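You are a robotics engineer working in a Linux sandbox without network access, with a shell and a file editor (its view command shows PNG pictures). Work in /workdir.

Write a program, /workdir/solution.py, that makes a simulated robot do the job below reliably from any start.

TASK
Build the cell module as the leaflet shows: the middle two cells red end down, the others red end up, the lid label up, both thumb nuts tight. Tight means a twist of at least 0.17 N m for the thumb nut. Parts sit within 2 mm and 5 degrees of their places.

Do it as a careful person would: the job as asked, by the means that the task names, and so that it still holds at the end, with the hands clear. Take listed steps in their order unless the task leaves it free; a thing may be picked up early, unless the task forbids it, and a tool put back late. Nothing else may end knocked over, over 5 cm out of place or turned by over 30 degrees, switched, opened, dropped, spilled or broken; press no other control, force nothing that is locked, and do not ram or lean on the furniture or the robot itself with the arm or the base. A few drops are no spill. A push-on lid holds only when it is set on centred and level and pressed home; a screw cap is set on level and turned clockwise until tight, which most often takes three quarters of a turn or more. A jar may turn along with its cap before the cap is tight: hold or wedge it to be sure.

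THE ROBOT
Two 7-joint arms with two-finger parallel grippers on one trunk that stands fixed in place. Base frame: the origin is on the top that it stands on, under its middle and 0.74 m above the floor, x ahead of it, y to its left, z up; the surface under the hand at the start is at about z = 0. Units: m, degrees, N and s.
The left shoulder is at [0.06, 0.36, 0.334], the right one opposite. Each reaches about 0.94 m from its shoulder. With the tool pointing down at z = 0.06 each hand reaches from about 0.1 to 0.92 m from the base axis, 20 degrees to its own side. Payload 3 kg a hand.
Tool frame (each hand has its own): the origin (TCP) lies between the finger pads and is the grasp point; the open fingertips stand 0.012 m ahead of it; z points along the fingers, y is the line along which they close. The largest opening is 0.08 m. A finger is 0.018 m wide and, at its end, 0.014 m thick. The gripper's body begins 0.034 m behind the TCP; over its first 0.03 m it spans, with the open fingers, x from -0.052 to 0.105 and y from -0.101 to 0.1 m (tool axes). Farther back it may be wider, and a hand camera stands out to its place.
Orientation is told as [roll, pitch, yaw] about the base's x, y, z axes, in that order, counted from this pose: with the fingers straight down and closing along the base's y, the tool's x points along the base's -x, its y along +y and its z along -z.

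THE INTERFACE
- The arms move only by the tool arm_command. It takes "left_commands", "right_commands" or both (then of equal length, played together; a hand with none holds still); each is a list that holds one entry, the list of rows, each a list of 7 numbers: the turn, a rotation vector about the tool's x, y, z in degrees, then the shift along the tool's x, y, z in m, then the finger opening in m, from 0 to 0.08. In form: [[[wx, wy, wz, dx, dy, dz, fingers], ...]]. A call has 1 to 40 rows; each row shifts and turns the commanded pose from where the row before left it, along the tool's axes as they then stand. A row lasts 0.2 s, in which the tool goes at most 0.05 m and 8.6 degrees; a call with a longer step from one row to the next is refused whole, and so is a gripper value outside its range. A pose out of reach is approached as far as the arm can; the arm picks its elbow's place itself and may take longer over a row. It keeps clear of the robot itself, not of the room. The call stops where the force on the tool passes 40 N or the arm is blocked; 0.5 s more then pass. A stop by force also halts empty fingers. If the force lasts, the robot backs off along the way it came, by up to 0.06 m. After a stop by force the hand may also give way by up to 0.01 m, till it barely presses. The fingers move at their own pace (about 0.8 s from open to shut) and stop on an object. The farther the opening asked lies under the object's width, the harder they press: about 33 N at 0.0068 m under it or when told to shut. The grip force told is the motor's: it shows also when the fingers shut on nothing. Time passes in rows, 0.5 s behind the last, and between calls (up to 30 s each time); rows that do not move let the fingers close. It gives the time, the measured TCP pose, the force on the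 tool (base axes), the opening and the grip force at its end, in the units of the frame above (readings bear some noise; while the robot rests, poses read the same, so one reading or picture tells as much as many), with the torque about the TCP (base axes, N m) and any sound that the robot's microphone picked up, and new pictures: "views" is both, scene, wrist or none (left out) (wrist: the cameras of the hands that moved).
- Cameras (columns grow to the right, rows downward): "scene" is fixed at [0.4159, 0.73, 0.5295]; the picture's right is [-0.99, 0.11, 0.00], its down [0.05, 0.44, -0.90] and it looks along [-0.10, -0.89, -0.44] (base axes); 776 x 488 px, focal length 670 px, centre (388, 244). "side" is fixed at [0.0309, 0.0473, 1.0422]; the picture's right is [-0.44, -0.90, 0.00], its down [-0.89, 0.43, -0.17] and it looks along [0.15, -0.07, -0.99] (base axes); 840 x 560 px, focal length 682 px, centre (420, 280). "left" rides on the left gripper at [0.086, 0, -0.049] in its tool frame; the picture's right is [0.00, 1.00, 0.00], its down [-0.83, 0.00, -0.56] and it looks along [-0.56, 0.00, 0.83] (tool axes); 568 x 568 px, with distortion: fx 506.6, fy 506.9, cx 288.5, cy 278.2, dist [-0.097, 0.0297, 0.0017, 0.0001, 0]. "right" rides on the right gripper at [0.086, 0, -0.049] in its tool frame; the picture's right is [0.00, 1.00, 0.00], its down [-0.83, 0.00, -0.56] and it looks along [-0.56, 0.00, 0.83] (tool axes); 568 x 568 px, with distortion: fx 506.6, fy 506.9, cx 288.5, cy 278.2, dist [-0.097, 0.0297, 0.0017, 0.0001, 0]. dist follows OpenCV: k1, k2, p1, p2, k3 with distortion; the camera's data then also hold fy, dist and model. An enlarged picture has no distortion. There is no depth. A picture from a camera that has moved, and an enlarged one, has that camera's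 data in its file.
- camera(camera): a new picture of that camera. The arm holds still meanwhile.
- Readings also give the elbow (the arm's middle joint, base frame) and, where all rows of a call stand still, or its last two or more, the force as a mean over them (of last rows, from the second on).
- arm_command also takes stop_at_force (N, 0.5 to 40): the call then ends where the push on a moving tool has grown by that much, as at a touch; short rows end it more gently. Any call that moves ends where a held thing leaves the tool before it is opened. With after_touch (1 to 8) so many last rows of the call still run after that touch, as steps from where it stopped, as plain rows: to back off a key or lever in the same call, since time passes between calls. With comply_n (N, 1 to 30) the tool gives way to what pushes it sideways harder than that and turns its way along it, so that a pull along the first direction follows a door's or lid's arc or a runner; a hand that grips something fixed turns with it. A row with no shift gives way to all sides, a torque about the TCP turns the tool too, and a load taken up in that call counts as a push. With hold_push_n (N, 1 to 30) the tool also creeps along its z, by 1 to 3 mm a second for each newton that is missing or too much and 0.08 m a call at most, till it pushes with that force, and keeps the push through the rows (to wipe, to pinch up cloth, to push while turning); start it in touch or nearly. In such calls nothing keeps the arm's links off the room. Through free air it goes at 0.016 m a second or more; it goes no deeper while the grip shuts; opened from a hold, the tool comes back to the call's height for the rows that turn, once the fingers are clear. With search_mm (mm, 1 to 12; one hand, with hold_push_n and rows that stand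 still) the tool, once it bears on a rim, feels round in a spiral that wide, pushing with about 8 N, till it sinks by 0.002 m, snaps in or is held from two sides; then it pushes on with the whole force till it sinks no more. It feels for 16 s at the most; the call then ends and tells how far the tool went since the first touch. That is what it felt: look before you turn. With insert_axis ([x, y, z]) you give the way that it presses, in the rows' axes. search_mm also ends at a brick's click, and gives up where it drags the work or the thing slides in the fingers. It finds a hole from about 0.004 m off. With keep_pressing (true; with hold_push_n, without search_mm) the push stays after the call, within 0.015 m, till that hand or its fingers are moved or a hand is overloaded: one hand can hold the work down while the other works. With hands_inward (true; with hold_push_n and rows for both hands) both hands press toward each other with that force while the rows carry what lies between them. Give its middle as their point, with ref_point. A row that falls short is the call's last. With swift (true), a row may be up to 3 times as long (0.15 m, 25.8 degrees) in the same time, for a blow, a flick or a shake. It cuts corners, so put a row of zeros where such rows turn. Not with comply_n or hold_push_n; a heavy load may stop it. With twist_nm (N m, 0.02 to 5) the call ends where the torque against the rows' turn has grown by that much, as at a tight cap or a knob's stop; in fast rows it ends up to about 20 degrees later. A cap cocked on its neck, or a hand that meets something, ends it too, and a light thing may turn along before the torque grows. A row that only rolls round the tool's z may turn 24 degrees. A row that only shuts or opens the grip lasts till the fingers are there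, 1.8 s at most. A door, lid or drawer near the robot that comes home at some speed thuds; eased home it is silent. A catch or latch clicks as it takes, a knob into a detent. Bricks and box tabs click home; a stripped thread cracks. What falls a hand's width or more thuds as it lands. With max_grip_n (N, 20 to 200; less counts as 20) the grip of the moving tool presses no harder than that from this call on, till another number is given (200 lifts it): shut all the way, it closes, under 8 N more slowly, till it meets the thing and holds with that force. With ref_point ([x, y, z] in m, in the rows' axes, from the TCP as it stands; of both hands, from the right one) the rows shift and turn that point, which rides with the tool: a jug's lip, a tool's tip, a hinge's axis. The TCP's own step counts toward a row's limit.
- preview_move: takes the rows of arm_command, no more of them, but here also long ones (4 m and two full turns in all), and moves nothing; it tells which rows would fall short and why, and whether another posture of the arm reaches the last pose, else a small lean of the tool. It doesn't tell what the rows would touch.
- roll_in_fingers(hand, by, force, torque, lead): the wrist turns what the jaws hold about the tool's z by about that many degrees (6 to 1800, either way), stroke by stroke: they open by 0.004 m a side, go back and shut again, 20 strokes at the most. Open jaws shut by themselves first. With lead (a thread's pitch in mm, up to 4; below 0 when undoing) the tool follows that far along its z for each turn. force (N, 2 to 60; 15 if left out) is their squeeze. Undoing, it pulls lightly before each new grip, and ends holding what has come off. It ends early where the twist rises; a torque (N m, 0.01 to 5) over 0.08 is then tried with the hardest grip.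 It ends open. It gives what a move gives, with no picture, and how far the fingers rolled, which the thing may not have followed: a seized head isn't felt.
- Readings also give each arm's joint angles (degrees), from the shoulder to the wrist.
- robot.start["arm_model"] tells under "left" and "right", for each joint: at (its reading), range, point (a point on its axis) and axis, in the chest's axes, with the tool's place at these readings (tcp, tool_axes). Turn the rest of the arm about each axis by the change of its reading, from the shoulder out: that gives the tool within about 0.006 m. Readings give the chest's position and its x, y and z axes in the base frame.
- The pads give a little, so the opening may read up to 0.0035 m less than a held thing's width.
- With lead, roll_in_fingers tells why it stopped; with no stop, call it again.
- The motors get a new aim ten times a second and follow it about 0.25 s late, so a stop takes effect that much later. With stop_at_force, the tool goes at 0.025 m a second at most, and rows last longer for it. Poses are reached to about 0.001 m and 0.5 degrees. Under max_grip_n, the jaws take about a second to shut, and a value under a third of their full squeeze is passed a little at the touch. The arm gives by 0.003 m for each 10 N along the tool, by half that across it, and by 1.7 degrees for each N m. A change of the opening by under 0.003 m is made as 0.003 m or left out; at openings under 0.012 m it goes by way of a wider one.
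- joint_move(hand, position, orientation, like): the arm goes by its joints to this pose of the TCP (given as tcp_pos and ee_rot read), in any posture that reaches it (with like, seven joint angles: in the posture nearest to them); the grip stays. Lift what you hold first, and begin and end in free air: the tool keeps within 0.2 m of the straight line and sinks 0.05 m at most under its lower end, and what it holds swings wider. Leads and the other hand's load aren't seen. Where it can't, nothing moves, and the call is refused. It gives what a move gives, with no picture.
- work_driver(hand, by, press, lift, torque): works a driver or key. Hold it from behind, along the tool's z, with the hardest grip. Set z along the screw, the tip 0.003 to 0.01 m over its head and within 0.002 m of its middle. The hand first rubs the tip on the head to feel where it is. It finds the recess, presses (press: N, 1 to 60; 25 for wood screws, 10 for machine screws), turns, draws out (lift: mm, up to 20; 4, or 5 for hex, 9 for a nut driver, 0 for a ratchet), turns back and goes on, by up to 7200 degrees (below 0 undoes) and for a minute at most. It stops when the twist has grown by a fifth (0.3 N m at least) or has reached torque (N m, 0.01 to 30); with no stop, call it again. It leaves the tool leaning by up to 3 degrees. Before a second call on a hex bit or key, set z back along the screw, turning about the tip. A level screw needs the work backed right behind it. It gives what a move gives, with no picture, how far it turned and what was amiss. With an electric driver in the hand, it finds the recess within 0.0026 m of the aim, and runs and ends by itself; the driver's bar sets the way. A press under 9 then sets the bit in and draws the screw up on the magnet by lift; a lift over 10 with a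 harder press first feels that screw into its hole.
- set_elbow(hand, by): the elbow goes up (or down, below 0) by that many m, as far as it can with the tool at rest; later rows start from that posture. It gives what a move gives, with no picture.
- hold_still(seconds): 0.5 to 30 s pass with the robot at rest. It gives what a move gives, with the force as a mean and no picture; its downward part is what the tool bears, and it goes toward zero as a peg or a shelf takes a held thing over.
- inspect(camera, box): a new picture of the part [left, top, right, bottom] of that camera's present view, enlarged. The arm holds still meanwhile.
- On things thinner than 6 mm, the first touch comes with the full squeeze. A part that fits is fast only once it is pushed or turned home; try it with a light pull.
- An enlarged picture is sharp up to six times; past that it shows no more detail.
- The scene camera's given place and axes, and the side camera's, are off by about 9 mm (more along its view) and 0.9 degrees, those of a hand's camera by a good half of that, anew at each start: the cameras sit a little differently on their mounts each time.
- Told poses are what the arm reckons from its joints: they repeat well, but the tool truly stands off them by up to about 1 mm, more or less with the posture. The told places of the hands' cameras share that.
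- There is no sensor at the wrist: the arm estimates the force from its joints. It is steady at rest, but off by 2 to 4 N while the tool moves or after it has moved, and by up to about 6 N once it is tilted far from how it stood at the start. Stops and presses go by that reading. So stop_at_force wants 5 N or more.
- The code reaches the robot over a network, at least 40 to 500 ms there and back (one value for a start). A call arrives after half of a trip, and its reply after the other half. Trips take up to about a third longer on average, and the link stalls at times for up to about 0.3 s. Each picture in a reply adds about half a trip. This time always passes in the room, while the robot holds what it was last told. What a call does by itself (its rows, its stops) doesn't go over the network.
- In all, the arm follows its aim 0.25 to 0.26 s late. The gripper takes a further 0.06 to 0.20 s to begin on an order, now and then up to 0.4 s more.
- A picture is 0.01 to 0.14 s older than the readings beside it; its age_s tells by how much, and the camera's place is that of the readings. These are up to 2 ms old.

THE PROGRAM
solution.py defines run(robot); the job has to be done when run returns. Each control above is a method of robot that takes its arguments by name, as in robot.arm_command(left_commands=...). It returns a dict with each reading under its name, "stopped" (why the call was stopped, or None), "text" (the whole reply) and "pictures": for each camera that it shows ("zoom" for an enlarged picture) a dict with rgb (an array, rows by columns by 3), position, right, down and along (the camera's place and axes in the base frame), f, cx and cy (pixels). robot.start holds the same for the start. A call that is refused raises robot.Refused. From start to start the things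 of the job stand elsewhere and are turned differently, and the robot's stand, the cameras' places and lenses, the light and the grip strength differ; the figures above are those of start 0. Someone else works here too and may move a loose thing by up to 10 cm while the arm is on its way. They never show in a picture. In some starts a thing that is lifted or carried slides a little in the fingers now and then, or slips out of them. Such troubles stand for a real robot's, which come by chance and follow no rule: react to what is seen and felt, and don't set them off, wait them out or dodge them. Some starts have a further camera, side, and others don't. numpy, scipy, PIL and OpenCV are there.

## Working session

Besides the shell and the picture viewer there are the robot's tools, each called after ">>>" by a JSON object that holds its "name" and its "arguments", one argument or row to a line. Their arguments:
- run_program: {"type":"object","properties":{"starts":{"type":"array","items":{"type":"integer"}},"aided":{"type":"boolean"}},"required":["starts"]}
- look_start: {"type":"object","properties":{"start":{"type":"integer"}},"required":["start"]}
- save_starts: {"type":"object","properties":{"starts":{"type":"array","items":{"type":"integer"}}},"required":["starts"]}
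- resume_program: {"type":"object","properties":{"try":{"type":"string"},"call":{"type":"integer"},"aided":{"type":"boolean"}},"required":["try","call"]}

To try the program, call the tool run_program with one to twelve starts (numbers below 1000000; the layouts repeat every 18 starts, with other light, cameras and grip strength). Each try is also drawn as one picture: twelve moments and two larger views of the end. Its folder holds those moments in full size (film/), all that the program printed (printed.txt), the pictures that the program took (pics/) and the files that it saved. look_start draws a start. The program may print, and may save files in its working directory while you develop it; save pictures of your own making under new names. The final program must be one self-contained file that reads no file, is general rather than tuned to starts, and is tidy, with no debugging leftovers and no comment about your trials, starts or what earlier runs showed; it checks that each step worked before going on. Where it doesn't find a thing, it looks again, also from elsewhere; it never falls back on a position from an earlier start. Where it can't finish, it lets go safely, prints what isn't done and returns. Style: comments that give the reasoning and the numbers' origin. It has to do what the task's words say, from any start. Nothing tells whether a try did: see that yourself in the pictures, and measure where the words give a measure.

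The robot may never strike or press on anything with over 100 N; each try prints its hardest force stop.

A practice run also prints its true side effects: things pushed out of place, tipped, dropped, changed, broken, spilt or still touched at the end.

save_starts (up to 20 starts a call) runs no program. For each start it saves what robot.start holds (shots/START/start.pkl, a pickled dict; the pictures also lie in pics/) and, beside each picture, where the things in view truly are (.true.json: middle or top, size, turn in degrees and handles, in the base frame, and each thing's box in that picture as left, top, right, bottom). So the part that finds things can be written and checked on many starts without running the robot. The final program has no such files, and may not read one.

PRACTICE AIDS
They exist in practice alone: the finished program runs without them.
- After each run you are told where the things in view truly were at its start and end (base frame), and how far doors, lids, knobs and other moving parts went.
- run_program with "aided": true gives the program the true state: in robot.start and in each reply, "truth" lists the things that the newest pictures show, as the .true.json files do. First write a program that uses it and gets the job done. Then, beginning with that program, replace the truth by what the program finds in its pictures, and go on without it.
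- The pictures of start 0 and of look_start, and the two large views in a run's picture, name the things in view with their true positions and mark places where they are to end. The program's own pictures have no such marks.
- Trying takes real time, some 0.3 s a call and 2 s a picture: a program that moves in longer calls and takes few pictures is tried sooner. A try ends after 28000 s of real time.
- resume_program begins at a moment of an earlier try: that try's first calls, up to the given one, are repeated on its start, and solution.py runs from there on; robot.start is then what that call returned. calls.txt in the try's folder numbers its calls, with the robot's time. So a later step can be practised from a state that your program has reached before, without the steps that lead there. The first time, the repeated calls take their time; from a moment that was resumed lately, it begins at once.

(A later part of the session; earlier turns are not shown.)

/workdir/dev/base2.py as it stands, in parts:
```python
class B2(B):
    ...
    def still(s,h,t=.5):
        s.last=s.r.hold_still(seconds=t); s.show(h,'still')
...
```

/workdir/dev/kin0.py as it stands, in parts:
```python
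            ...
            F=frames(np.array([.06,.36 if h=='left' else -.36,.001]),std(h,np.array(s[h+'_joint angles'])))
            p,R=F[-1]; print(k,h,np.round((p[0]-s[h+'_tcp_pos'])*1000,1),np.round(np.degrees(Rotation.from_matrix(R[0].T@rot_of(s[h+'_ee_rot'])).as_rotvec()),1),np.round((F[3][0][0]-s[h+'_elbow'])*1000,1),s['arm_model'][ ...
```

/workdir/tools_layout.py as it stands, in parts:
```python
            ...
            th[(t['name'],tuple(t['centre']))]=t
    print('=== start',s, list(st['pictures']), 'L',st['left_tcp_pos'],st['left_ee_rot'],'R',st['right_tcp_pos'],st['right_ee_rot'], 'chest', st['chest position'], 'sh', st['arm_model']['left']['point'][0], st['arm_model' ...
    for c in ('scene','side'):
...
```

View /workdir/v/m.png

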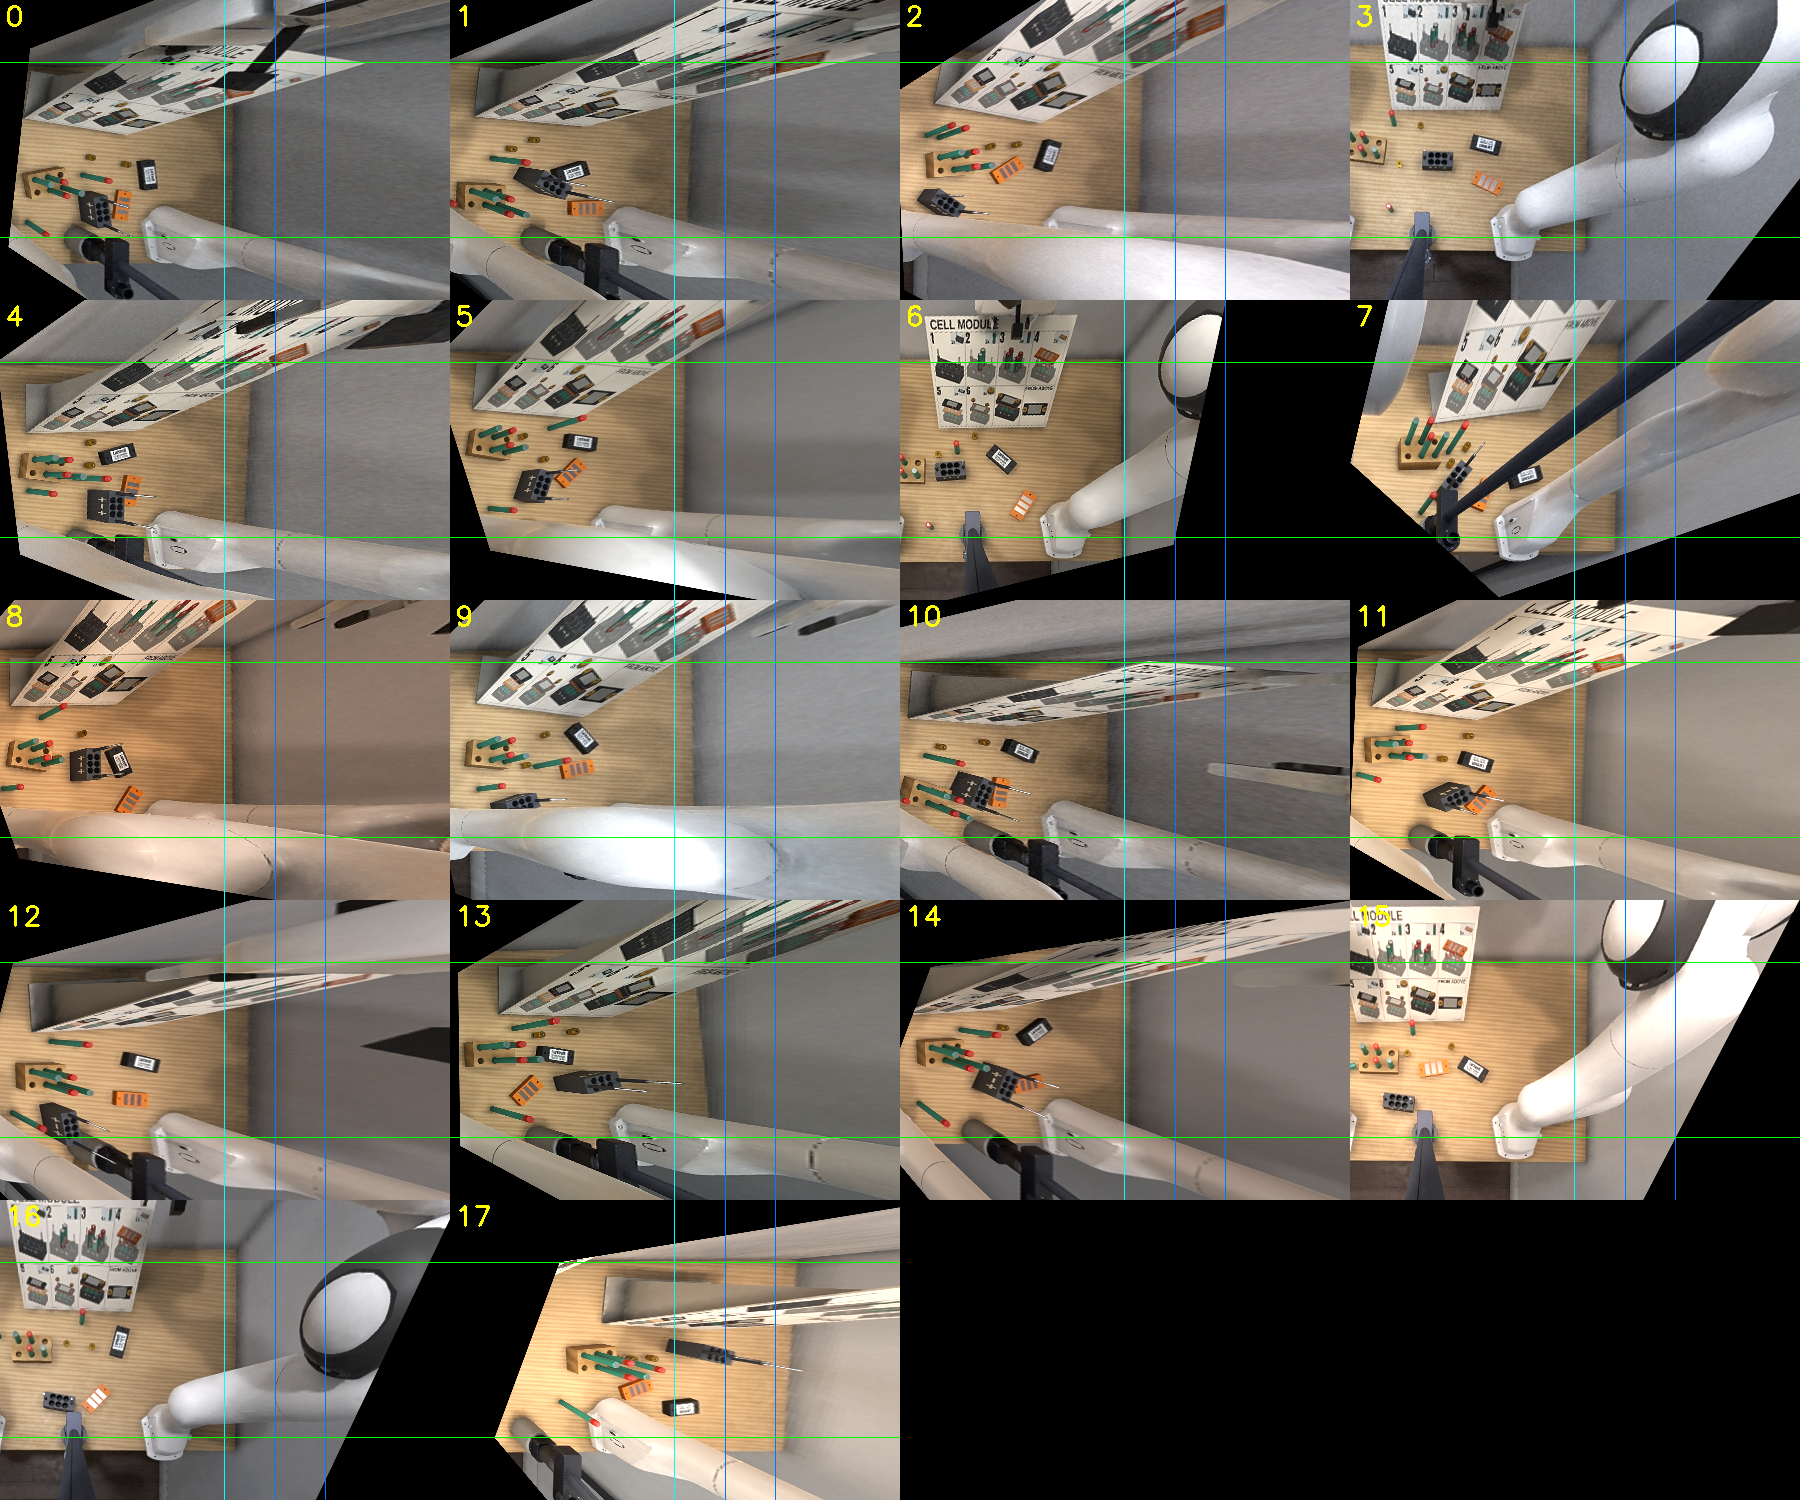

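```bash
cd /workdir && cat > src/p0_head.py <<'EOF'
"""Builds the cell module: six cells, the contact plate, the lid and two thumb nuts.

The hand cameras find the parts by colour and fit edge models of them; each camera's mount is
calibrated on the way. A sphere model of the arms picks grasps and paths that keep off the room.
Lengths are in m and angles in radians, unless a name or a comment says otherwise.
"""
import itertools
from dataclasses import dataclass, field, replace

import cv2
import numpy as np
from scipy.optimize import least_squares
from scipy.spatial.transform import Rotation

HANDS = ("left", "right")
UP = np.array([0.0, 0.0, 1.0])
DEG = np.pi / 180


# ---------------------------------------------------------------- poses (4 x 4 matrices)

def turn(axis, angle):
    """Rotation matrices about the x, y or z axis (0, 1, 2), for one angle or an array of them."""
    angle = np.asarray(angle, float)
    out = np.zeros(angle.shape + (3, 3))
    i, j = (axis + 1) % 3, (axis + 2) % 3
    out[..., axis, axis] = 1
    out[..., i, i] = out[..., j, j] = np.cos(angle)
    out[..., j, i] = np.sin(angle)
    out[..., i, j] = -np.sin(angle)
    return out


def pose(place=(0, 0, 0), axes=np.eye(3)):
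    place, axes = np.asarray(place, float), np.asarray(axes, float)
    out = np.zeros(np.broadcast_shapes(place.shape[:-1], axes.shape[:-2]) + (4, 4))
    out[..., :3, :3], out[..., :3, 3], out[..., 3, 3] = axes, place, 1
    return out


def nudge(six):
    """The pose of a shift (first three numbers) and a rotation vector (last three)."""
    return pose(six[:3], Rotation.from_rotvec(six[3:]).as_matrix())


def apply(frame, points):
    return points @ np.swapaxes(frame[..., :3, :3], -1, -2) + frame[..., None, :3, 3]


def raised(frame, by):
    return pose(UP * by) @ frame


def unit(v):
    return v / np.maximum(np.linalg.norm(v, axis=-1, keepdims=True), 1e-12)


def apart(a, b):
    """Distance and angle between two poses."""
    return (np.linalg.norm(a[:3, 3] - b[:3, 3]),
            Rotation.from_matrix(a[:3, :3].T @ b[:3, :3]).magnitude())


def heading(frame):
    return np.arctan2(frame[1, 0], frame[0, 0])


inv = np.linalg.inv
FINGERS_DOWN = np.diag([-1.0, 1.0, -1.0])


def tool_pose(place, yaw, lean=0.0):
    """Fingers down, closing level. A lean above 0 lifts the camera's side of the hand."""
    return pose(place, turn(2, yaw) @ turn(1, lean) @ FINGERS_DOWN)
EOF
cat > src/p1_arm.py <<'EOF'


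# ---------------------------------------------------------------- the arms' kinematics and shape

# Modified Denavit-Hartenberg rows (a, d, alpha) that reproduce robot.start["arm_model"].
LINKS = [(0, 0.333, 0), (0, 0, -90), (0, 0.316, 90), (0.0825, 0, 90), (-0.0825, 0.384, -90),
         (0, 0, 90), (0.088, 0, 90)]
LINK_STEPS = [pose((a, 0, 0), turn(0, alpha * DEG)) @ pose((0, 0, d)) for a, d, alpha in LINKS]
TOOL_STEP = pose((0, 0, 0.207), turn(2, 135 * DEG))
# The readings count some joints the other way round and two of them from another zero.
JOINT_SIGNS = {"left": np.array([-1, 1, -1, -1, -1, -1, -1]), "right": np.array([1, 1, 1, -1, 1, -1, 1])}
JOINT_ZEROS = np.array([0, 0, 0, 0, 0, 180, 45])


def beads(a, b, radius, count):
    """A row of spheres (x, y, z, radius) from a to b."""
    return [(*p, radius) for p in np.linspace(a, b, count)]


# Spheres round each link in its own frame, from the shoulder to the tool (which the seventh link
# rides with). The hand's follow the task's figures and the pictures of it.
LINK_SPHERES = [np.array(s, float) for s in (
    [(0, 0, -0.19, 0.062), (0, 0, -0.13, 0.062), (0, -0.04, -0.07, 0.06), (0, -0.07, 0, 0.06)],
    [(0, 0, 0.07, 0.06), (0, 0, 0, 0.06), (0, -0.07, 0.035, 0.06), (0, -0.13, 0, 0.06), (0, -0.18, 0, 0.06)],
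    [(0, 0, -0.09, 0.06), (0.035, 0.03, -0.045, 0.06), (0.0825, 0.055, 0, 0.06)],
    [(0, 0, 0, 0.06), (0, 0, 0.055, 0.06), (-0.045, 0.04, 0.03, 0.06), (-0.0825, 0.1, 0, 0.06)],
    [(0, 0, -0.22, 0.06), (0, 0.035, -0.18, 0.055), (0, 0.07, -0.13, 0.043), (0, 0.085, -0.07, 0.043),
     (0, 0.08, 0, 0.055), (0, 0.03, 0, 0.052)],
    [(0, 0, 0.005, 0.052), (0.045, 0.005, 0, 0.052), (0.088, 0.04, 0, 0.048), (0.088, -0.015, 0, 0.05)])]
HAND_SPHERES = np.array(
    [(0, 0, -0.135, 0.05), (-0.06, -0.015, -0.122, 0.026), (-0.06, 0.015, -0.122, 0.026)]
    + beads((0, -0.084, -0.054), (0, 0.084, -0.054), 0.022, 9)
    + beads((0, -0.08, -0.08), (0, 0.08, -0.08), 0.027, 7)
    + beads((0, -0.075, -0.1), (0, 0.075, -0.1), 0.03, 5)
    + beads((-0.036, -0.025, -0.058), (-0.036, 0.025, -0.058), 0.02, 3)
    + beads((0.035, 0, -0.083), (0.07, 0, -0.064), 0.011, 3) + [(0.086, 0, -0.053, 0.022)])


def finger_spheres(opening):
    """Fingers 18 mm wide and 14 mm thick whose tips stand 12 mm ahead of the TCP."""
    out = []
    for side in (-1, 1):
        y = side * (opening / 2 + 0.007)
        for x in (-0.003, 0.003):
            out += beads((x, y, 0.005), (x, y, -0.006), 0.007, 2)
        out += beads((0, y + side * 0.006, -0.016), (0, y + side * 0.009, -0.03), 0.011, 2)
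    return np.array(out)


class Arm:
    """Joint angles are kept in the links' own counting, in radians, one posture to a row."""

    def __init__(self, hand, start):
        model = start["arm_model"][hand]
        self.signs = JOINT_SIGNS[hand]
        self.shoulder = np.add(start["chest position"], model["point"][0])
        self.foot = self.shoulder - UP * LINKS[0][1]
        self.low, self.high = np.sort(self.joints(np.transpose(model["range"])), axis=0)

    def joints(self, reading):
        return (self.signs * np.asarray(reading) + JOINT_ZEROS) * DEG

    def reading(self, q):
        return (q / DEG - JOINT_ZEROS) * self.signs

    def frames(self, q):
        """The poses of the first six links and of the tool."""
        out, frame = [], pose(self.foot)
        for step, angle in zip(LINK_STEPS, np.moveaxis(q, -1, 0)):
            frame = frame @ step @ pose(axes=turn(2, angle))
            out.append(frame)
        return out[:6] + [frame @ TOOL_STEP]

    def spheres(self, q, at_tool):
        """Centres for each posture, radii, and the link that each sphere belongs to."""
        shapes = LINK_SPHERES + [at_tool]
        centres = [apply(frame, shape[:, :3]) for frame, shape in zip(self.frames(q), shapes)]
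        return (np.concatenate(centres, -2), np.concatenate([shape[:, 3] for shape in shapes]),
                np.repeat(np.arange(7), [len(shape) for shape in shapes]))

    def solve(self, tools, last):
        """All postures for tool poses and angles of the last joint: shape (..., 4, 7), NaN if none.

        With the last joint given, the wrist's centre is known. Its distance from the shoulder sets
        the elbow, the shoulder's direction sets joints 5 and 6, and what is left are Euler angles.
        """
        sixth = tools @ inv(TOOL_STEP) @ pose(axes=turn(2, -last)) @ inv(LINK_STEPS[6])
        axes = sixth[..., :3, :3]
        seen = np.einsum("...ji,...j->...i", axes, self.shoulder - sixth[..., :3, 3])
        side, upper, fore = LINKS[3][0], LINKS[2][1], LINKS[4][1]
        a, b = np.hypot(side, upper), np.hypot(side, fore)
        out = []
        with np.errstate(invalid="ignore"):
            inner = np.arccos((a * a + b * b - (seen ** 2).sum(-1)) / (2 * a * b))
            q4 = inner - np.arctan2(upper, side) - np.arctan2(fore, side)
            across = side - side * np.cos(q4) - upper * np.sin(q4)
            along = side * np.sin(q4) - upper * np.cos(q4) - fore
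            bend = np.arcsin(seen[..., 2] / across)
        for q5 in (bend, np.pi - bend):
            q6 = np.arctan2(along, across * np.cos(q5)) - np.arctan2(seen[..., 1], seen[..., 0])
            third = axes
            for i, angle in ((5, q6), (4, q5), (3, q4)):
                third = third @ turn(2, -angle) @ LINK_STEPS[i][:3, :3].T
            for sign in (1, -1):
                out.append(np.stack([np.arctan2(sign * third[..., 1, 2], sign * third[..., 0, 2]),
                                     sign * np.arccos(np.clip(third[..., 2, 2], -1, 1)),
                                     np.arctan2(sign * third[..., 2, 1], -sign * third[..., 2, 0]),
                                     q4, q5, q6, last + 0 * q4], -1))
        middle = (self.low + self.high) / 2
        return (np.stack(out, -2) - middle + np.pi) % (2 * np.pi) - np.pi + middle

    def slack(self, q):
        """The angle to the nearest joint limit."""
        return np.nan_to_num(np.minimum(q - self.low, self.high - q).min(-1), nan=-1)
EOF
cat > dev/lib.py <<'EOF'
import glob
exec(compile(''.join(open(f).read() for f in sorted(glob.glob('/workdir/src/p*.py'))),'ALL','exec'))
import pickle,json,sys,time
def start(k): return pickle.load(open(f'/workdir/shots/{k}/start.pkl','rb'))
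def truth(k):
    out={}
    for f in glob.glob(f'/workdir/shots/{k}/pics/*.true.json'):
        d=json.load(open(f)); d=d if isinstance(d,list) else d.get('things',d.get('truth'))
        for t in d: out[(t['name'],tuple(t['centre']))]=t
    return list(out.values())
EOF
cat > dev/t_ik.py <<'EOF'
exec(open('dev/lib.py').read())
s=start(0); A=Arm('left',s)
rng=np.random.default_rng(0); q=rng.uniform(A.low,A.high,(2000,7)); T=A.frames(q)[-1]
t=time.time(); Q=A.solve(T,q[:,6]); print(time.time()-t)
e=np.nan_to_num(np.abs(Q-q[:,None]).max(-1),nan=9).min(-1); print((e<1e-6).mean(), (e[q[:,3]<-.47]<1e-6).mean())
print(np.nanmax(np.abs(A.frames(Q)[-1]-T[:,None])))
def proj(pic,P):
    C=np.stack([pic['right'],pic['down'],pic['along']],1); q=(P-np.array(pic['position']))@C
    return np.stack([q[:,0]/q[:,2]*pic['f']+pic['cx'],q[:,1]/q[:,2]*pic['f']+pic['cy']],-1),pic['f']/q[:,2]
MAST=np.array(beads((0,0,.09),(-.13,0,.85),.025,24)+beads((.06,0,.082),(-.08,0,.082),.025,5)+[(0,0,.02,.05)])
tiles=[]
for k,c in((5,'scene'),(7,'scene'),(8,'scene'),(9,'side'),(2,'side'),(5,'side')):
    s=start(k); pic=s['pictures'][c]; im=cv2.resize(pic['rgb'],None,fx=1,fy=1).copy()
    S=[MAST]
    for h in HANDS:
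        A=Arm(h,s); c,r,l=A.spheres(A.joints(s[h+'_joint angles']),np.vstack([HAND_SPHERES,finger_spheres(.08)])); S.append(np.c_[c,r])
    S=np.vstack(S); uv,sc=proj(pic,S[:,:3]); m=np.zeros(im.shape[:2],'u1')
    for u,s_,r in zip(uv,sc,S[:,3]):
        if 0<s_<8000: cv2.circle(m,tuple(int(x) for x in u),int(r*s_),255,-1)
    cs,_=cv2.findContours(m,cv2.RETR_LIST,cv2.CHAIN_APPROX_NONE); cv2.drawContours(im,cs,-1,(0,255,0),1)
    tiles.append(im[:488,:776])
cv2.imwrite('v/m.png',np.vstack([np.hstack(tiles[i:i+2]) for i in range(0,6,2)])[...,::-1])
EOF
python3 dev/t_ik.py
```

```text
0.0037965774536132812
0.0 0.0
0.37072527450445236
```

View /workdir/v/m.png

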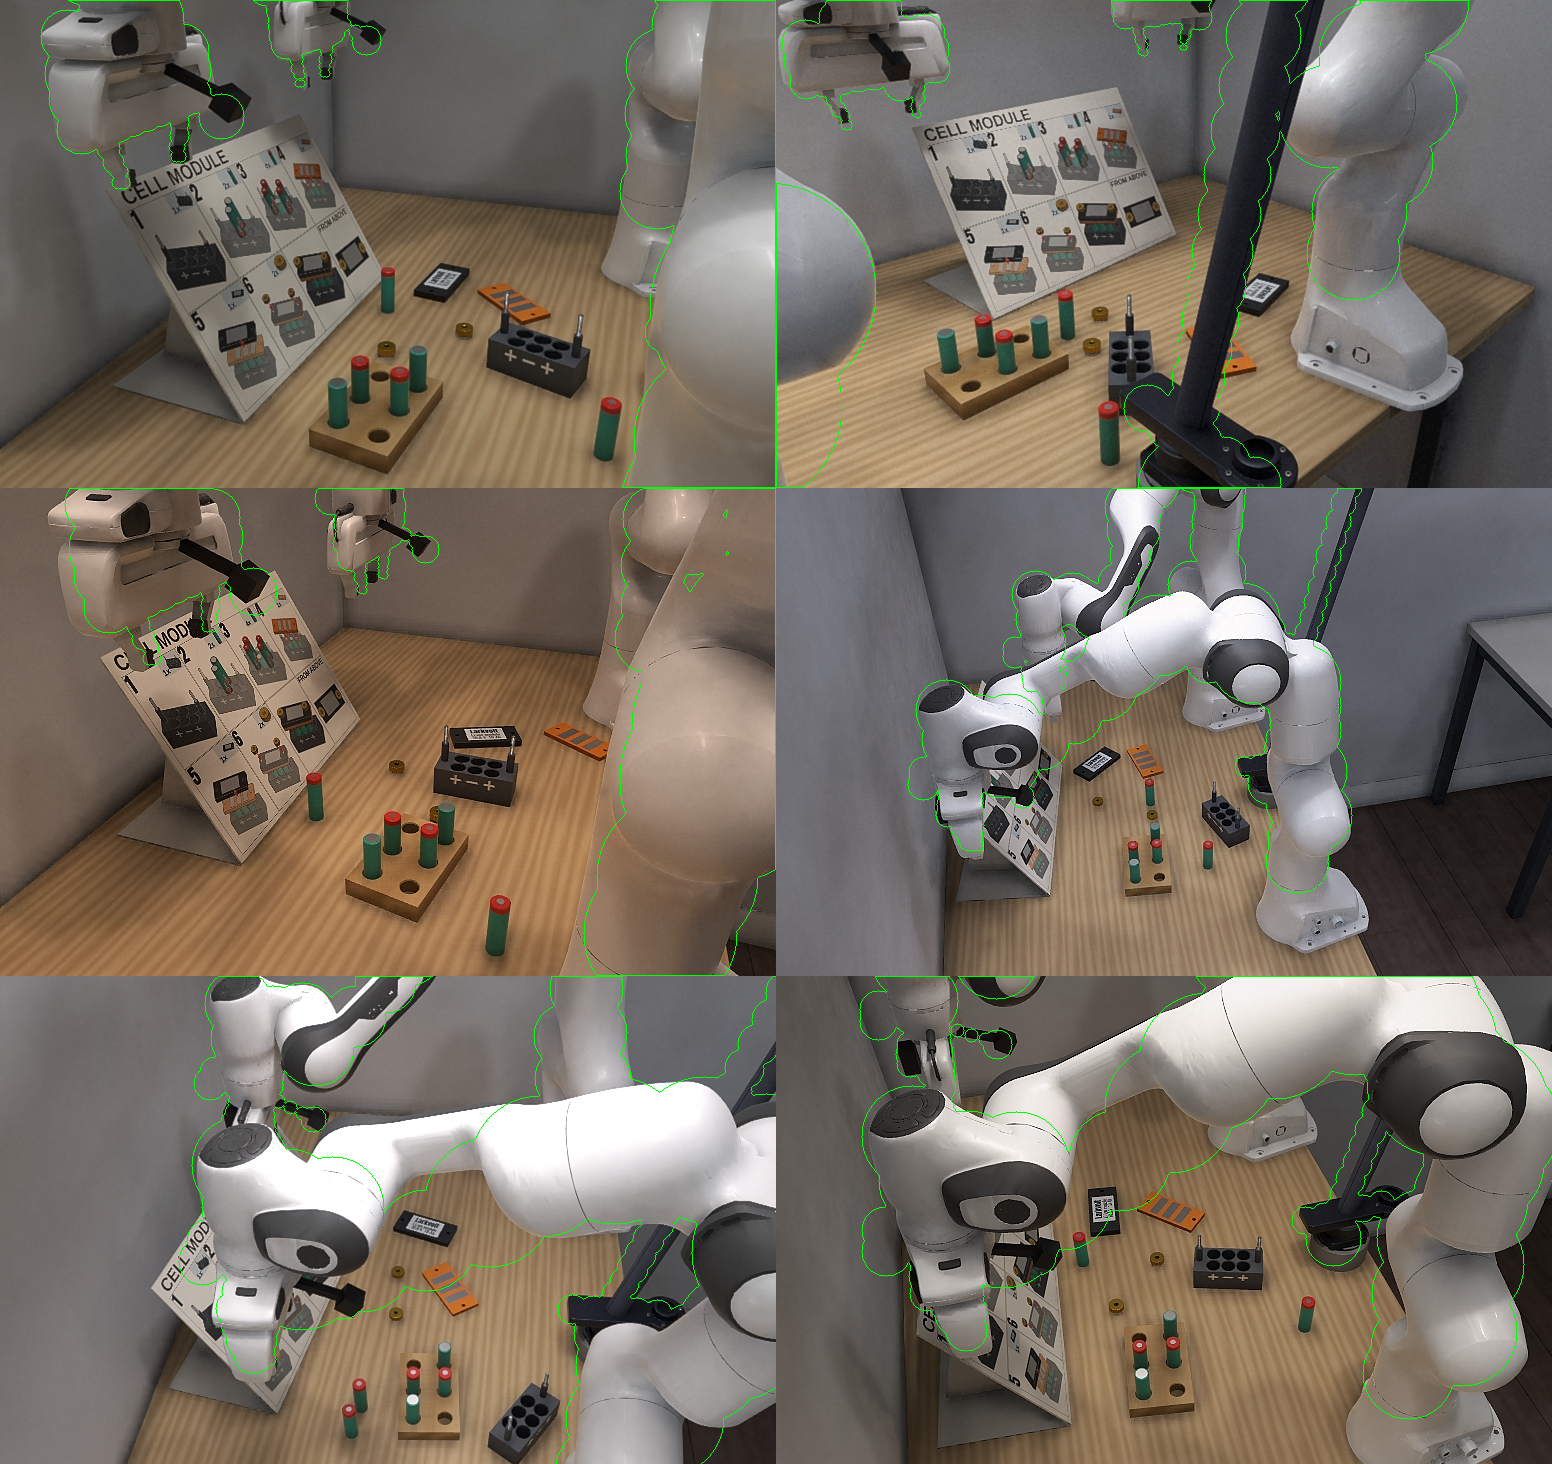

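```bash
cd /workdir && python3 - <<'EOF'
s=open('src/p1_arm.py').read()
s=s.replace("q4 = inner - np.arctan2(upper, side) - np.arctan2(fore, side)","q4 = inner + np.arctan2(upper, side) + np.arctan2(fore, side) - 2 * np.pi")
s=s.replace("[(0, 0, -0.135, 0.05), (-0.06, -0.015, -0.122, 0.026), (-0.06, 0.015, -0.122, 0.026)]","[(0, 0, -0.135, 0.05), (-0.012, -0.07, -0.122, 0.028), (0.012, -0.07, -0.122, 0.028)]")
s=s.replace("""        self.low, self.high =""","""        # The left arm is the right one's mirror image; these axes are the links' sideways ones.
        self.mirror = np.ones((7, 3))
        if hand == "left":
            self.mirror[np.arange(7), [1, 2, 1, 2, 1, 2, 1]] = -1
        self.low, self.high =""")
s=s.replace('''    def spheres(self, q, at_tool):
        """Centres for each posture, radii, and the link that each sphere belongs to."""
        shapes = LINK_SPHERES + [at_tool]
        centres = [apply(frame, shape[:, :3]) for frame, shape in zip(self.frames(q), shapes)]
''','''    def spheres(self, q, at_tool):
        """Centres for each posture, radii, and the link that each sphere belongs to."""
        shapes = [shape * (*mirror, 1) for shape, mirror in zip(LINK_SPHERES + [HAND_SPHERES], self.mirror)]
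        shapes[6] = np.vstack([shapes[6], at_tool])
        centres = [apply(frame, shape[:, :3]) for frame, shape in zip(self.frames(q), shapes)]
''')
open('src/p1_arm.py','w').write(s)
s=open('dev/t_ik.py').read()
s=s.replace("np.vstack([HAND_SPHERES,finger_spheres(.08)])","finger_spheres(.08)").replace("(-.13,0,.85)","(-.2,0,.85)")
s=s.replace("((5,'scene'),(7,'scene'),(8,'scene'),(9,'side'),(2,'side'),(5,'side'))","((7,'scene'),(9,'side'),(2,'side'),(8,'side'))").replace("range(0,6,2)","range(0,4,2)")
open('dev/t_ik.py','w').write(s)
EOF
python3 dev/t_ik.py
```

```text
0.0035626888275146484
0.881 1.0
5.680178549738457e-14
```

View /workdir/v/m.png

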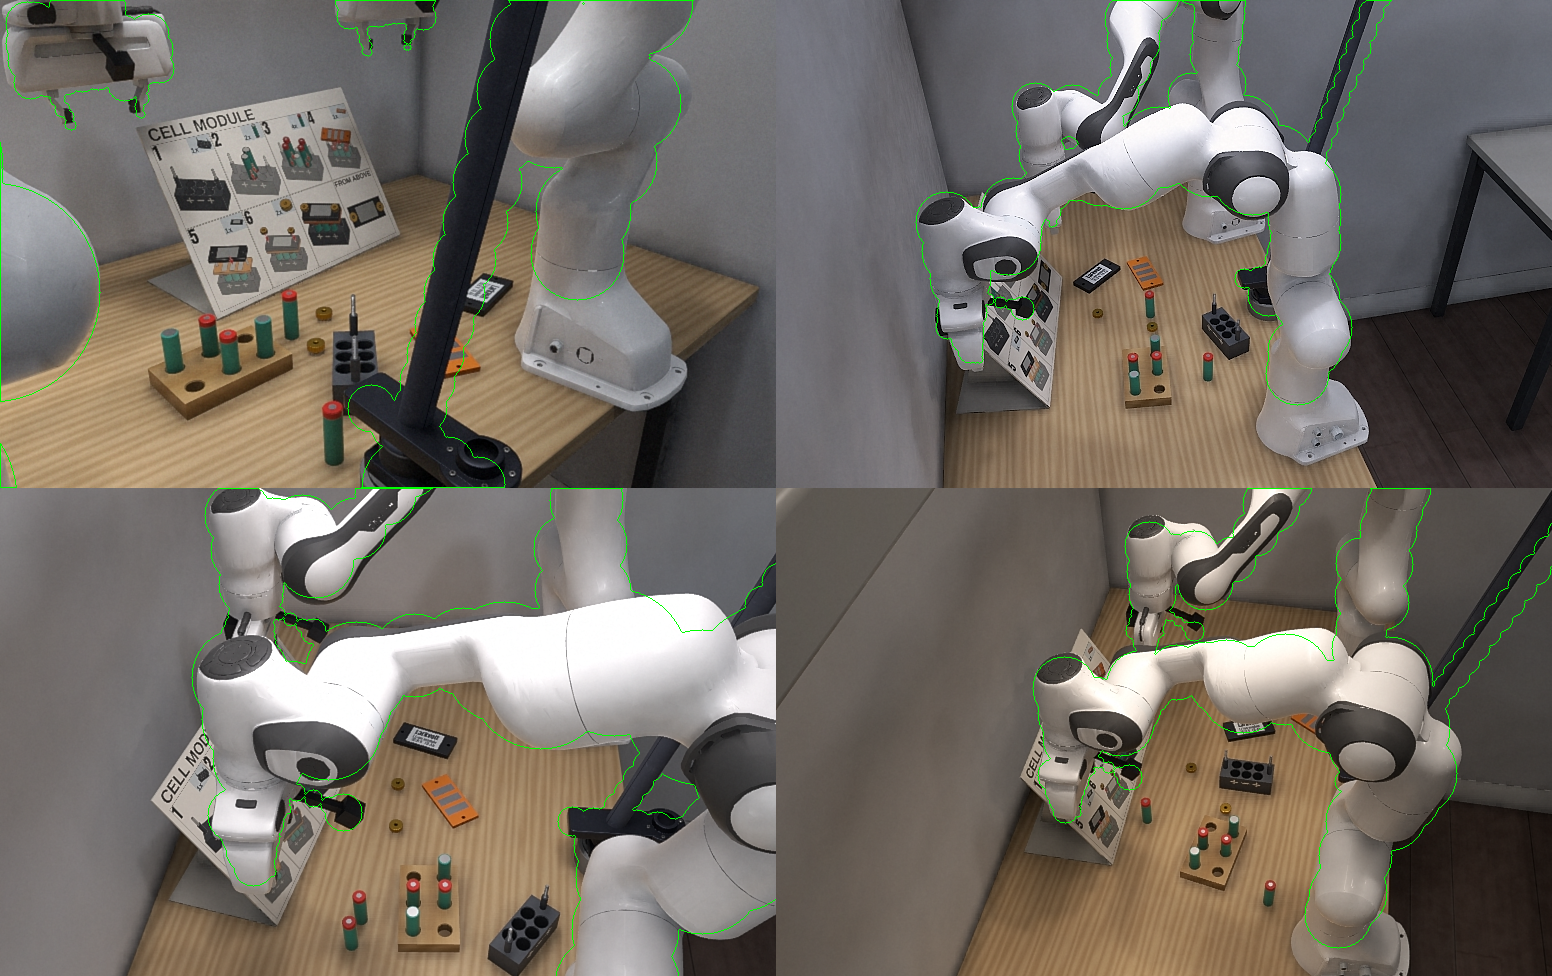

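```bash
cd /workdir && cat >> src/p1_arm.py <<'EOF'

    def follow(self, q, tool):
        """The postures that the least joint motion leads to from q, for a tool pose close by."""
        for _ in range(3):
            frames = np.stack(self.frames(q), 1)
            axes, now = frames[..., :3, 2], frames[:, -1]
            levers = now[:, None, :3, 3] - frames[..., :3, 3]
            slopes = np.concatenate([np.cross(axes, levers), axes], -1)
            twist = Rotation.from_matrix(tool[:3, :3] @ np.swapaxes(now[:, :3, :3], 1, 2)).as_rotvec()
            miss = np.hstack([tool[:3, 3] - now[:, :3, 3], twist])
            normal = np.swapaxes(slopes, 1, 2) @ slopes + 1e-5 * np.eye(6)
            q = q + (slopes @ np.linalg.solve(normal, miss[..., None]))[..., 0]
        return q


# ---------------------------------------------------------------- the room, and ways through it

@dataclass
class Solid:
    """A box with rounded-on padding; with no size along some axes it is a rod or a ball."""
    frame: np.ndarray
    half: np.ndarray
    pad: float = 0.0

    def __post_init__(self):
        self.into = inv(self.frame)

    def distance(self, points):
        out = np.abs(points @ self.into[:3, :3].T + self.into[:3, 3]) - self.half
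        return np.sqrt((np.maximum(out, 0) ** 2).sum(-1)) - self.pad


def box(low, high, pad=0.0, frame=np.eye(4)):
    return Solid(frame @ pose(np.add(low, high) / 2), np.subtract(high, low) / 2, pad)


def table(height=0.0):
    return box((-3, -3, -1), (3, 3, height))


def least_gap(solids, centres, radii):
    flat = centres.reshape(-1, 3)
    nearest = np.full(len(flat), 1.0)
    for solid in solids:
        nearest = np.minimum(nearest, solid.distance(flat))
    return (nearest.reshape(centres.shape[:-1]) - radii).min(-1)


ROBOT_PAD = 0.015    # the arm halts by itself well before it meets the robot's own body
# The trunk, measured in the pictures: its round foot, the bracket on it, the mast and the head.
TRUNK = [box((-0.02, -0.02, 0), (0.02, 0.02, 0.03), 0.025 + ROBOT_PAD),
         box((-0.095, -0.03, 0.06), (0.075, 0.03, 0.095), ROBOT_PAD),
         box((0, 0, 0), (0, 0, 0.8), 0.027 + ROBOT_PAD, pose((0, 0, 0.09), turn(1, -12.3 * DEG))),
         box((-0.2, -0.08, 0.84), (-0.08, 0.08, 1.0), ROBOT_PAD)]
CLUTTER = 0.118      # all loose things lie lower: the posts, the tallest, reach 0.1025
ARM_PAD, HAND_PAD = 0.022, 0.005     # kept free round the links and round the hand's body
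JOINT_SLACK = 5 * DEG


class Planner:
    """Finds postures and joint paths for one arm while the other one stands still."""

    def __init__(self, arm, other, other_q, furniture):
        self.arm = arm
        self.other = other.spheres(other_q, finger_spheres(0.08))[:2]
        feet = [box((-0.13, -0.07, 0), (0.045, 0.07, 0.115), 0.03 + ROBOT_PAD, pose(a.foot)) for a in (arm, other)]
        self.fixed = TRUNK + feet + furniture

    def hand_gap(self, tools, at_tool, solids):
        """Room left round the hand alone, which needs no posture to be known."""
        shape = np.vstack([HAND_SPHERES * (*self.arm.mirror[6], 1) + (0, 0, 0, HAND_PAD), at_tool])
        return least_gap(self.fixed + solids, apply(tools, shape[:, :3]), shape[:, 3])

    def gap(self, q, at_tool, solids):
        """Room left round the links and the hand, for each posture; below 0 means too close."""
        centres, radii, link = self.arm.spheres(q, at_tool)
        pads = np.where(link < 6, ARM_PAD, HAND_PAD)
        pads[len(pads) - len(at_tool):] = 0
        moving = link >= 2
        out = least_gap(self.fixed + solids, centres[:, moving], (radii + pads)[moving])
        to_other = cdist(centres[:, moving].reshape(-1, 3), self.other[0]) - self.other[1]
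        to_other = to_other.min(1).reshape(len(q), -1) - (radii + pads)[moving] - ROBOT_PAD
        # Links that are three joints apart can meet, and so can the hand and the forearm's thick end.
        thick = np.isin(np.arange(len(link)), np.flatnonzero(link == 4)[:3])
        i, j = np.nonzero((link[:, None] - link >= 3) | (link == 6)[:, None] & thick)
        wanted = radii[i] + radii[j] + np.where(link[i] >= 5, ROBOT_PAD + HAND_PAD, 0)
        to_self = np.linalg.norm(centres[:, i] - centres[:, j], axis=-1) - wanted
        return np.minimum(out, np.minimum(to_other.min(1), to_self.min(1)))

    def posture(self, tools, at_tool, solids, near):
        """Cost and posture at the first pose from which the tool can go on through the others.

        The first pose is where a journey ends, so it has to clear all clutter. None if there is none.
        """
        arm = self.arm
        q = arm.solve(tools[0], np.arange(arm.low[6], arm.high[6], 3 * DEG)).reshape(-1, 7)
        q = q[arm.slack(q) > JOINT_SLACK]
        if not len(q):
            return None
        chain = [q]
        for tool in tools[1:]:
            chain.append(arm.follow(chain[-1], tool))
        chain = np.stack(chain, 1)
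        slack = arm.slack(chain).min(1)
        # The arm is at ease with the elbow over the line from shoulder to wrist, far from its limits.
        cost = (0.5 * (np.abs(q[:, 2]) + np.abs(q[:, 4])) + 0.15 * np.abs(q - near).sum(1)
                + np.maximum(0, 1 - slack / (25 * DEG)) * 1.5 + np.abs(np.diff(chain, axis=1)).max((1, 2), initial=0))
        reached = np.abs(arm.frames(chain[:, -1])[-1] - tools[-1]).max((1, 2)) < 1e-3
        order = [i for i in np.argsort(cost) if slack[i] > JOINT_SLACK and reached[i]]
        for batch in (order[:6], order[6::2]):
            if batch:
                gap = self.gap(chain[batch].reshape(-1, 7), at_tool, solids).reshape(len(batch), -1).min(1)
                aloft = self.gap(q[batch], at_tool, [table(CLUTTER)])
                total = np.where(np.minimum(gap, aloft) >= 0, cost[batch], np.inf)
                if np.isfinite(total.min()):
                    return total.min(), q[batch[total.argmin()]]
        return None

    def route(self, start, goal, at_tool, floor):
        """Postures from start to goal that are joined by free straight joint moves, or None.

        Two random trees grow toward each other; corners that can be cut are dropped afterwards.
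        """
        solids = [table(floor)]
        least = min(0, self.gap(np.array([start, goal]), at_tool, solids).min()) - 0.003

        def free_part(a, b):
            steps = np.linspace(a, b, int(np.abs(b - a).max() / (3 * DEG)) + 2)
            blocked = np.flatnonzero(self.gap(steps, at_tool, solids) < least)
            return (b, True) if not len(blocked) else (steps[max(0, blocked[0] - 3)], False)

        def grow(tree, toward):
            branch = min(tree, key=lambda b: np.abs(b[-1] - toward).sum())
            end, arrived = free_part(branch[-1], toward)
            tree.append(branch + [end])
            return tree[-1], arrived

        if free_part(start, goal)[1]:
            return [start, goal]
        rng, trees, found = np.random.default_rng(0), ([[start]], [[goal]]), []
        for i in range(600):
            spread = rng.normal(0, 0.25 + i / 400, 7)
            sample = np.clip(start + rng.random() * (goal - start) + spread,
                             self.arm.low + JOINT_SLACK, self.arm.high - JOINT_SLACK)
            one = grow(trees[i % 2], sample)[0]
            two, arrived = grow(trees[1 - i % 2], one[-1])
            if arrived:
                found = one + two[-2::-1] if i % 2 == 0 else two + one[-2::-1]
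                break
        path = found[:1]
        while len(found) > 1:
            found = found[next(k for k in range(len(found) - 1, 0, -1) if k == 1 or free_part(found[0], found[k])[1]):]
            path.append(found[0])
        return path or None
EOF
sed -i 's/^from scipy.optimize import least_squares/from scipy.optimize import least_squares\nfrom scipy.spatial.distance import cdist/' src/p0_head.py
cat > dev/t_reach.py <<'EOF'
exec(open('dev/lib.py').read())
WALL={0:-.62,1:-.62,2:-.62,3:-.62,4:-.67,5:-.62,6:-.58,7:-.75,8:-.62,9:-.66,10:-.53,11:-.62,12:-.68,13:-.65,14:-.62,15:-.62,16:-.63,17:-1.05}
def leaflet_solid(t):
    F=pose(t['centre'][:2]+[0],turn(2,(t['yaw']+90)*DEG))@pose((-.0965,0,0),turn(1,36*DEG))
    return box((0,-.21,0),(.12,.21,.328),.008,F)
def solids_of(t):
    F=pose(t['centre'],turn(2,t['yaw']*DEG)); n=t['name']
    if n=='cell case': return [box((-.058,-.027,-.051),(.058,.027,-.0075),.002,F)]+[box((x,0,-.01),(x,0,.048),.007,F) for x in(-.049,.049)]
    if n=='battery cell' and t['size'][2]>.05: return [box((0,0,-.03),(0,0,.029),.0125,F)]
    return [box(-np.array(t['size'])/2,np.array(t['size'])/2,.002,F)]
def furn(k):
    T=truth(k)
    return [leaflet_solid([t for t in T if t['name']=='leaflet'][0]),box((.68,-3,-1),(3,3,3),.015),box((-3,-3,-1),(3,WALL[k],3),.015)]
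def park(h): return np.array([50 if h=='left' else 0,-30,0,-100,0,70,45])*DEG
def line(work,top):
    n=int((top-work[2,3])/.04)+2
    return np.array([raised(work,d) for d in np.linspace(top-work[2,3],0,n)])
if __name__=='__main__':
  for k in range(18):
    s=start(k); T=truth(k); A={h:Arm(h,s) for h in HANDS}; t0=time.time(); out=[]
    P={h:Planner(A[h],A[o],park(o),furn(k)) for h,o in(HANDS,HANDS[::-1])}
    for t in T:
        n=t['name']
        if n in('leaflet','cell block'): continue
        sol=[table()]+[x for u in T if u is not t and u['name']!='leaflet' for x in solids_of(u)]
        x,y,z=t['centre']; res=''
        if n=='battery cell': yaws=np.arange(0,360,20); z=z+.028; o=.04; pts=[(x,y,z)]
        elif n=='thumb nut': yaws=np.arange(0,360,20); z=.0135; o=.045; pts=[(x,y,z)]
        elif n=='cell case': yaws=t['yaw']+np.array([0,180]); o=.03; pts=[(x+d*np.cos(t['yaw']*DEG),y+d*np.sin(t['yaw']*DEG),.088) for d in(-.049,.049)]
        else: yaws=t['yaw']+np.array([0,180]); o=.075; pts=[(x,y,.0135)]
        for h in HANDS:
            got='--'
            for lean in(0,10,-10,20,-20,30,40,50):
                if z<.03 and abs(lean)>25: break
                ok=[]
                for p in pts:
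                    okp=False
                    for yw in yaws:
                        W=tool_pose(np.add(p,(0,0,abs(lean)*.0001)),yw*DEG,lean*DEG); L=line(W,.19 if n in('battery cell','cell case') else .15); F=finger_spheres(o)
                        if P[h].hand_gap(L,F,sol).min()<0: continue
                        if P[h].posture(L,F,sol,park(h)) is not None: okp=True;break
                    ok.append(okp)
                if all(ok): got=str(lean);break
            res+=h[0].upper()+got
        out.append('%s(%d,%d)%s'%({'battery cell':'c','thumb nut':'n','cell case':'CASE','contact plate':'P','module lid':'LID'}[n],x*100,y*100,res))
    print(k,' '.join(sorted(out)),'%.0fs'%(time.time()-t0),flush=True)
EOF
python3 dev/t_reach.py
```

```text
0 CASE(13,-4)L--R-- LID(25,-27)L0R-- P(13,-18)L--R-- c(20,13)L10R0 c(21,8)L0R0 c(24,19)L20R0 c(25,-2)L0R0 c(25,14)L10R0 c(6,19)L50R-20 n(30,-19)L0R10 n(32,-5)L0R0 1s
1 CASE(23,1)L0R0 LID(26,-12)L0R0 P(12,-18)L-10R-- c(14,17)L30R10 c(14,22)L--R-- c(17,40)L--R-- c(19,22)L30R10 c(20,27)L40R-20 c(31,16)L0R0 n(35,10)L0R0 n(39,1)L0R0 1s
2 CASE(14,17)L--R-- LID(32,-26)L0R10 P(27,-11)L0R0 c(26,12)L0R0 c(27,7)L0R0 c(31,12)L0R0 c(31,17)L0R0 c(40,15)L0R0 c(40,19)L0R0 n(36,-14)L0R0 n(36,-4)L0R0 0s
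3 CASE(28,-5)L0R0 LID(35,-24)L0R0 P(21,-25)L10R-- c(10,12)L20R0 c(30,17)L0R0 c(30,22)L10R0 c(35,21)L0R0 c(36,26)L0R0 c(43,11)L0R0 n(27,9)L0R0 n(42,1)L0R0 0s
4 CASE(15,-6)L0R20 LID(34,-13)L0R0 P(20,-19)L0R-- c(19,19)L30R0 c(25,1)L0R0 c(25,10)L0R0 c(26,15)L10R0 c(31,15)L0R0 c(31,20)L0R0 n(30,-3)L10R10 n(39,-3)L0R0 0s
5 CASE(20,0)L0R0 LID(38,-20)L0R0 P(26,-17)L0R-- c(11,14)L30R0 c(33,11)L0R0 c(34,16)L0R0 c(39,15)L0R0 c(39,20)L0R0 c(43,-9)L0R0 n(31,-6)L0R0 n(40,2)L0R0 0s
6 CASE(24,8)L10R0 LID(29,-11)L0R0 P(11,-20)L--R-- c(22,20)L--R0 c(22,25)L30R10 c(27,25)L20R0 c(28,30)L30R0 c(3,16)L--R20 c(32,5)L0R0 n(31,13)L10R10 n(38,-1)L0R0 1s
7 CASE(18,-8)L0R0 LID(22,-37)L--R-- P(16,-21)L--R-- c(28,-1)L0R0 c(28,3)L0R0 c(33,-8)L0R0 c(33,3)L0R0 c(33,8)L0R0 c(9,1)L--R-- n(28,-9)L--R-- n(34,-15)L0R0 0s
8 CASE(26,-1)L0R0 LID(28,-16)L0R10 P(12,-21)L--R-- c(18,28)L50R-- c(27,15)L0R0 c(28,19)L10R0 c(33,19)L0R0 c(34,24)L0R0 c(46,13)L0R0 n(30,7)L0R0 n(39,-2)L0R0 0s
9 CASE(12,8)L20R0 LID(38,-20)L0R0 P(26,-18)L0R10 c(19,19)L30R0 c(27,-3)L0R0 c(29,11)L0R0 c(29,16)L0R0 c(34,16)L0R0 c(35,21)L0R0 n(28,1)L0R0 n(40,-5)L0R0 0s
10 CASE(19,6)L10R0 LID(33,-16)L0R0 P(17,-8)L0R10 c(13,19)L40R-10 c(14,23)L--R-- c(18,39)L--R50 c(19,22)L30R10 c(20,27)L40R-20 c(32,20)L0R0 n(35,15)L0R0 n(37,-2)L0R0 1s
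11 CASE(17,-6)L0R20 LID(30,-20)L0R10 P(15,-22)L--R-- c(25,25)L30R0 c(33,10)L0R0 c(33,15)L0R0 c(37,20)L0R0 c(38,15)L0R0 c(43,10)L0R0 n(31,-7)L0R0 n(40,-16)L0R0 0s
12 CASE(10,11)L--R-10 LID(32,-21)L0R0 P(18,-18)L0R-- c(11,26)L--R-- c(24,12)L0R0 c(24,17)L10R0 c(29,17)L0R0 c(29,22)L10R0 c(40,11)L0R0 n(26,6)L10R10 n(39,2)L0R0 0s
13 CASE(22,-13)L0R30 LID(32,-6)L10R10 P(18,4)L0R0 c(11,16)L30R0 c(30,14)L0R0 c(30,19)L0R0 c(35,19)L0R0 c(35,24)L0R0 c(42,7)L0R0 n(40,-1)L0R0 n(41,-13)L0R0 0s
14 CASE(22,-4)L0R0 LID(40,-23)L0R0 P(19,-20)L20R-- c(11,22)L50R-- c(30,10)L0R0 c(30,15)L0R0 c(35,15)L0R0 c(35,20)L0R0 c(41,5)L0R0 n(39,-3)L0R0 n(42,-10)L0R0 0s
15 CASE(12,9)L30R0 LID(26,-19)L0R10 P(26,-3)L0R0 c(26,13)L0R0 c(26,18)L10R0 c(26,30)L40R0 c(31,17)L0R0 c(31,22)L10R0 c(40,4)L0R0 n(31,7)L0R0 n(34,-10)L0R0 0s
16 CASE(12,5)L--R-- LID(37,-17)L0R0 P(14,-8)L0R-- c(31,11)L0R0 c(31,16)L0R0 c(36,16)L0R0 c(36,21)L0R0 c(38,29)L0R0 c(44,-3)L0R0 n(35,-7)L0R0 n(36,2)L0R0 0s
17 CASE(33,-64)L--R0 LID(9,-63)L--R10 P(17,-45)L--R-- c(11,-15)L0R30 c(28,-25)L0R20 c(28,-30)L0R30 c(30,-36)L0R20 c(32,-19)L0R0 c(32,-24)L0R10 n(29,-42)L-10R10 n(30,-50)L--R10 1s
```

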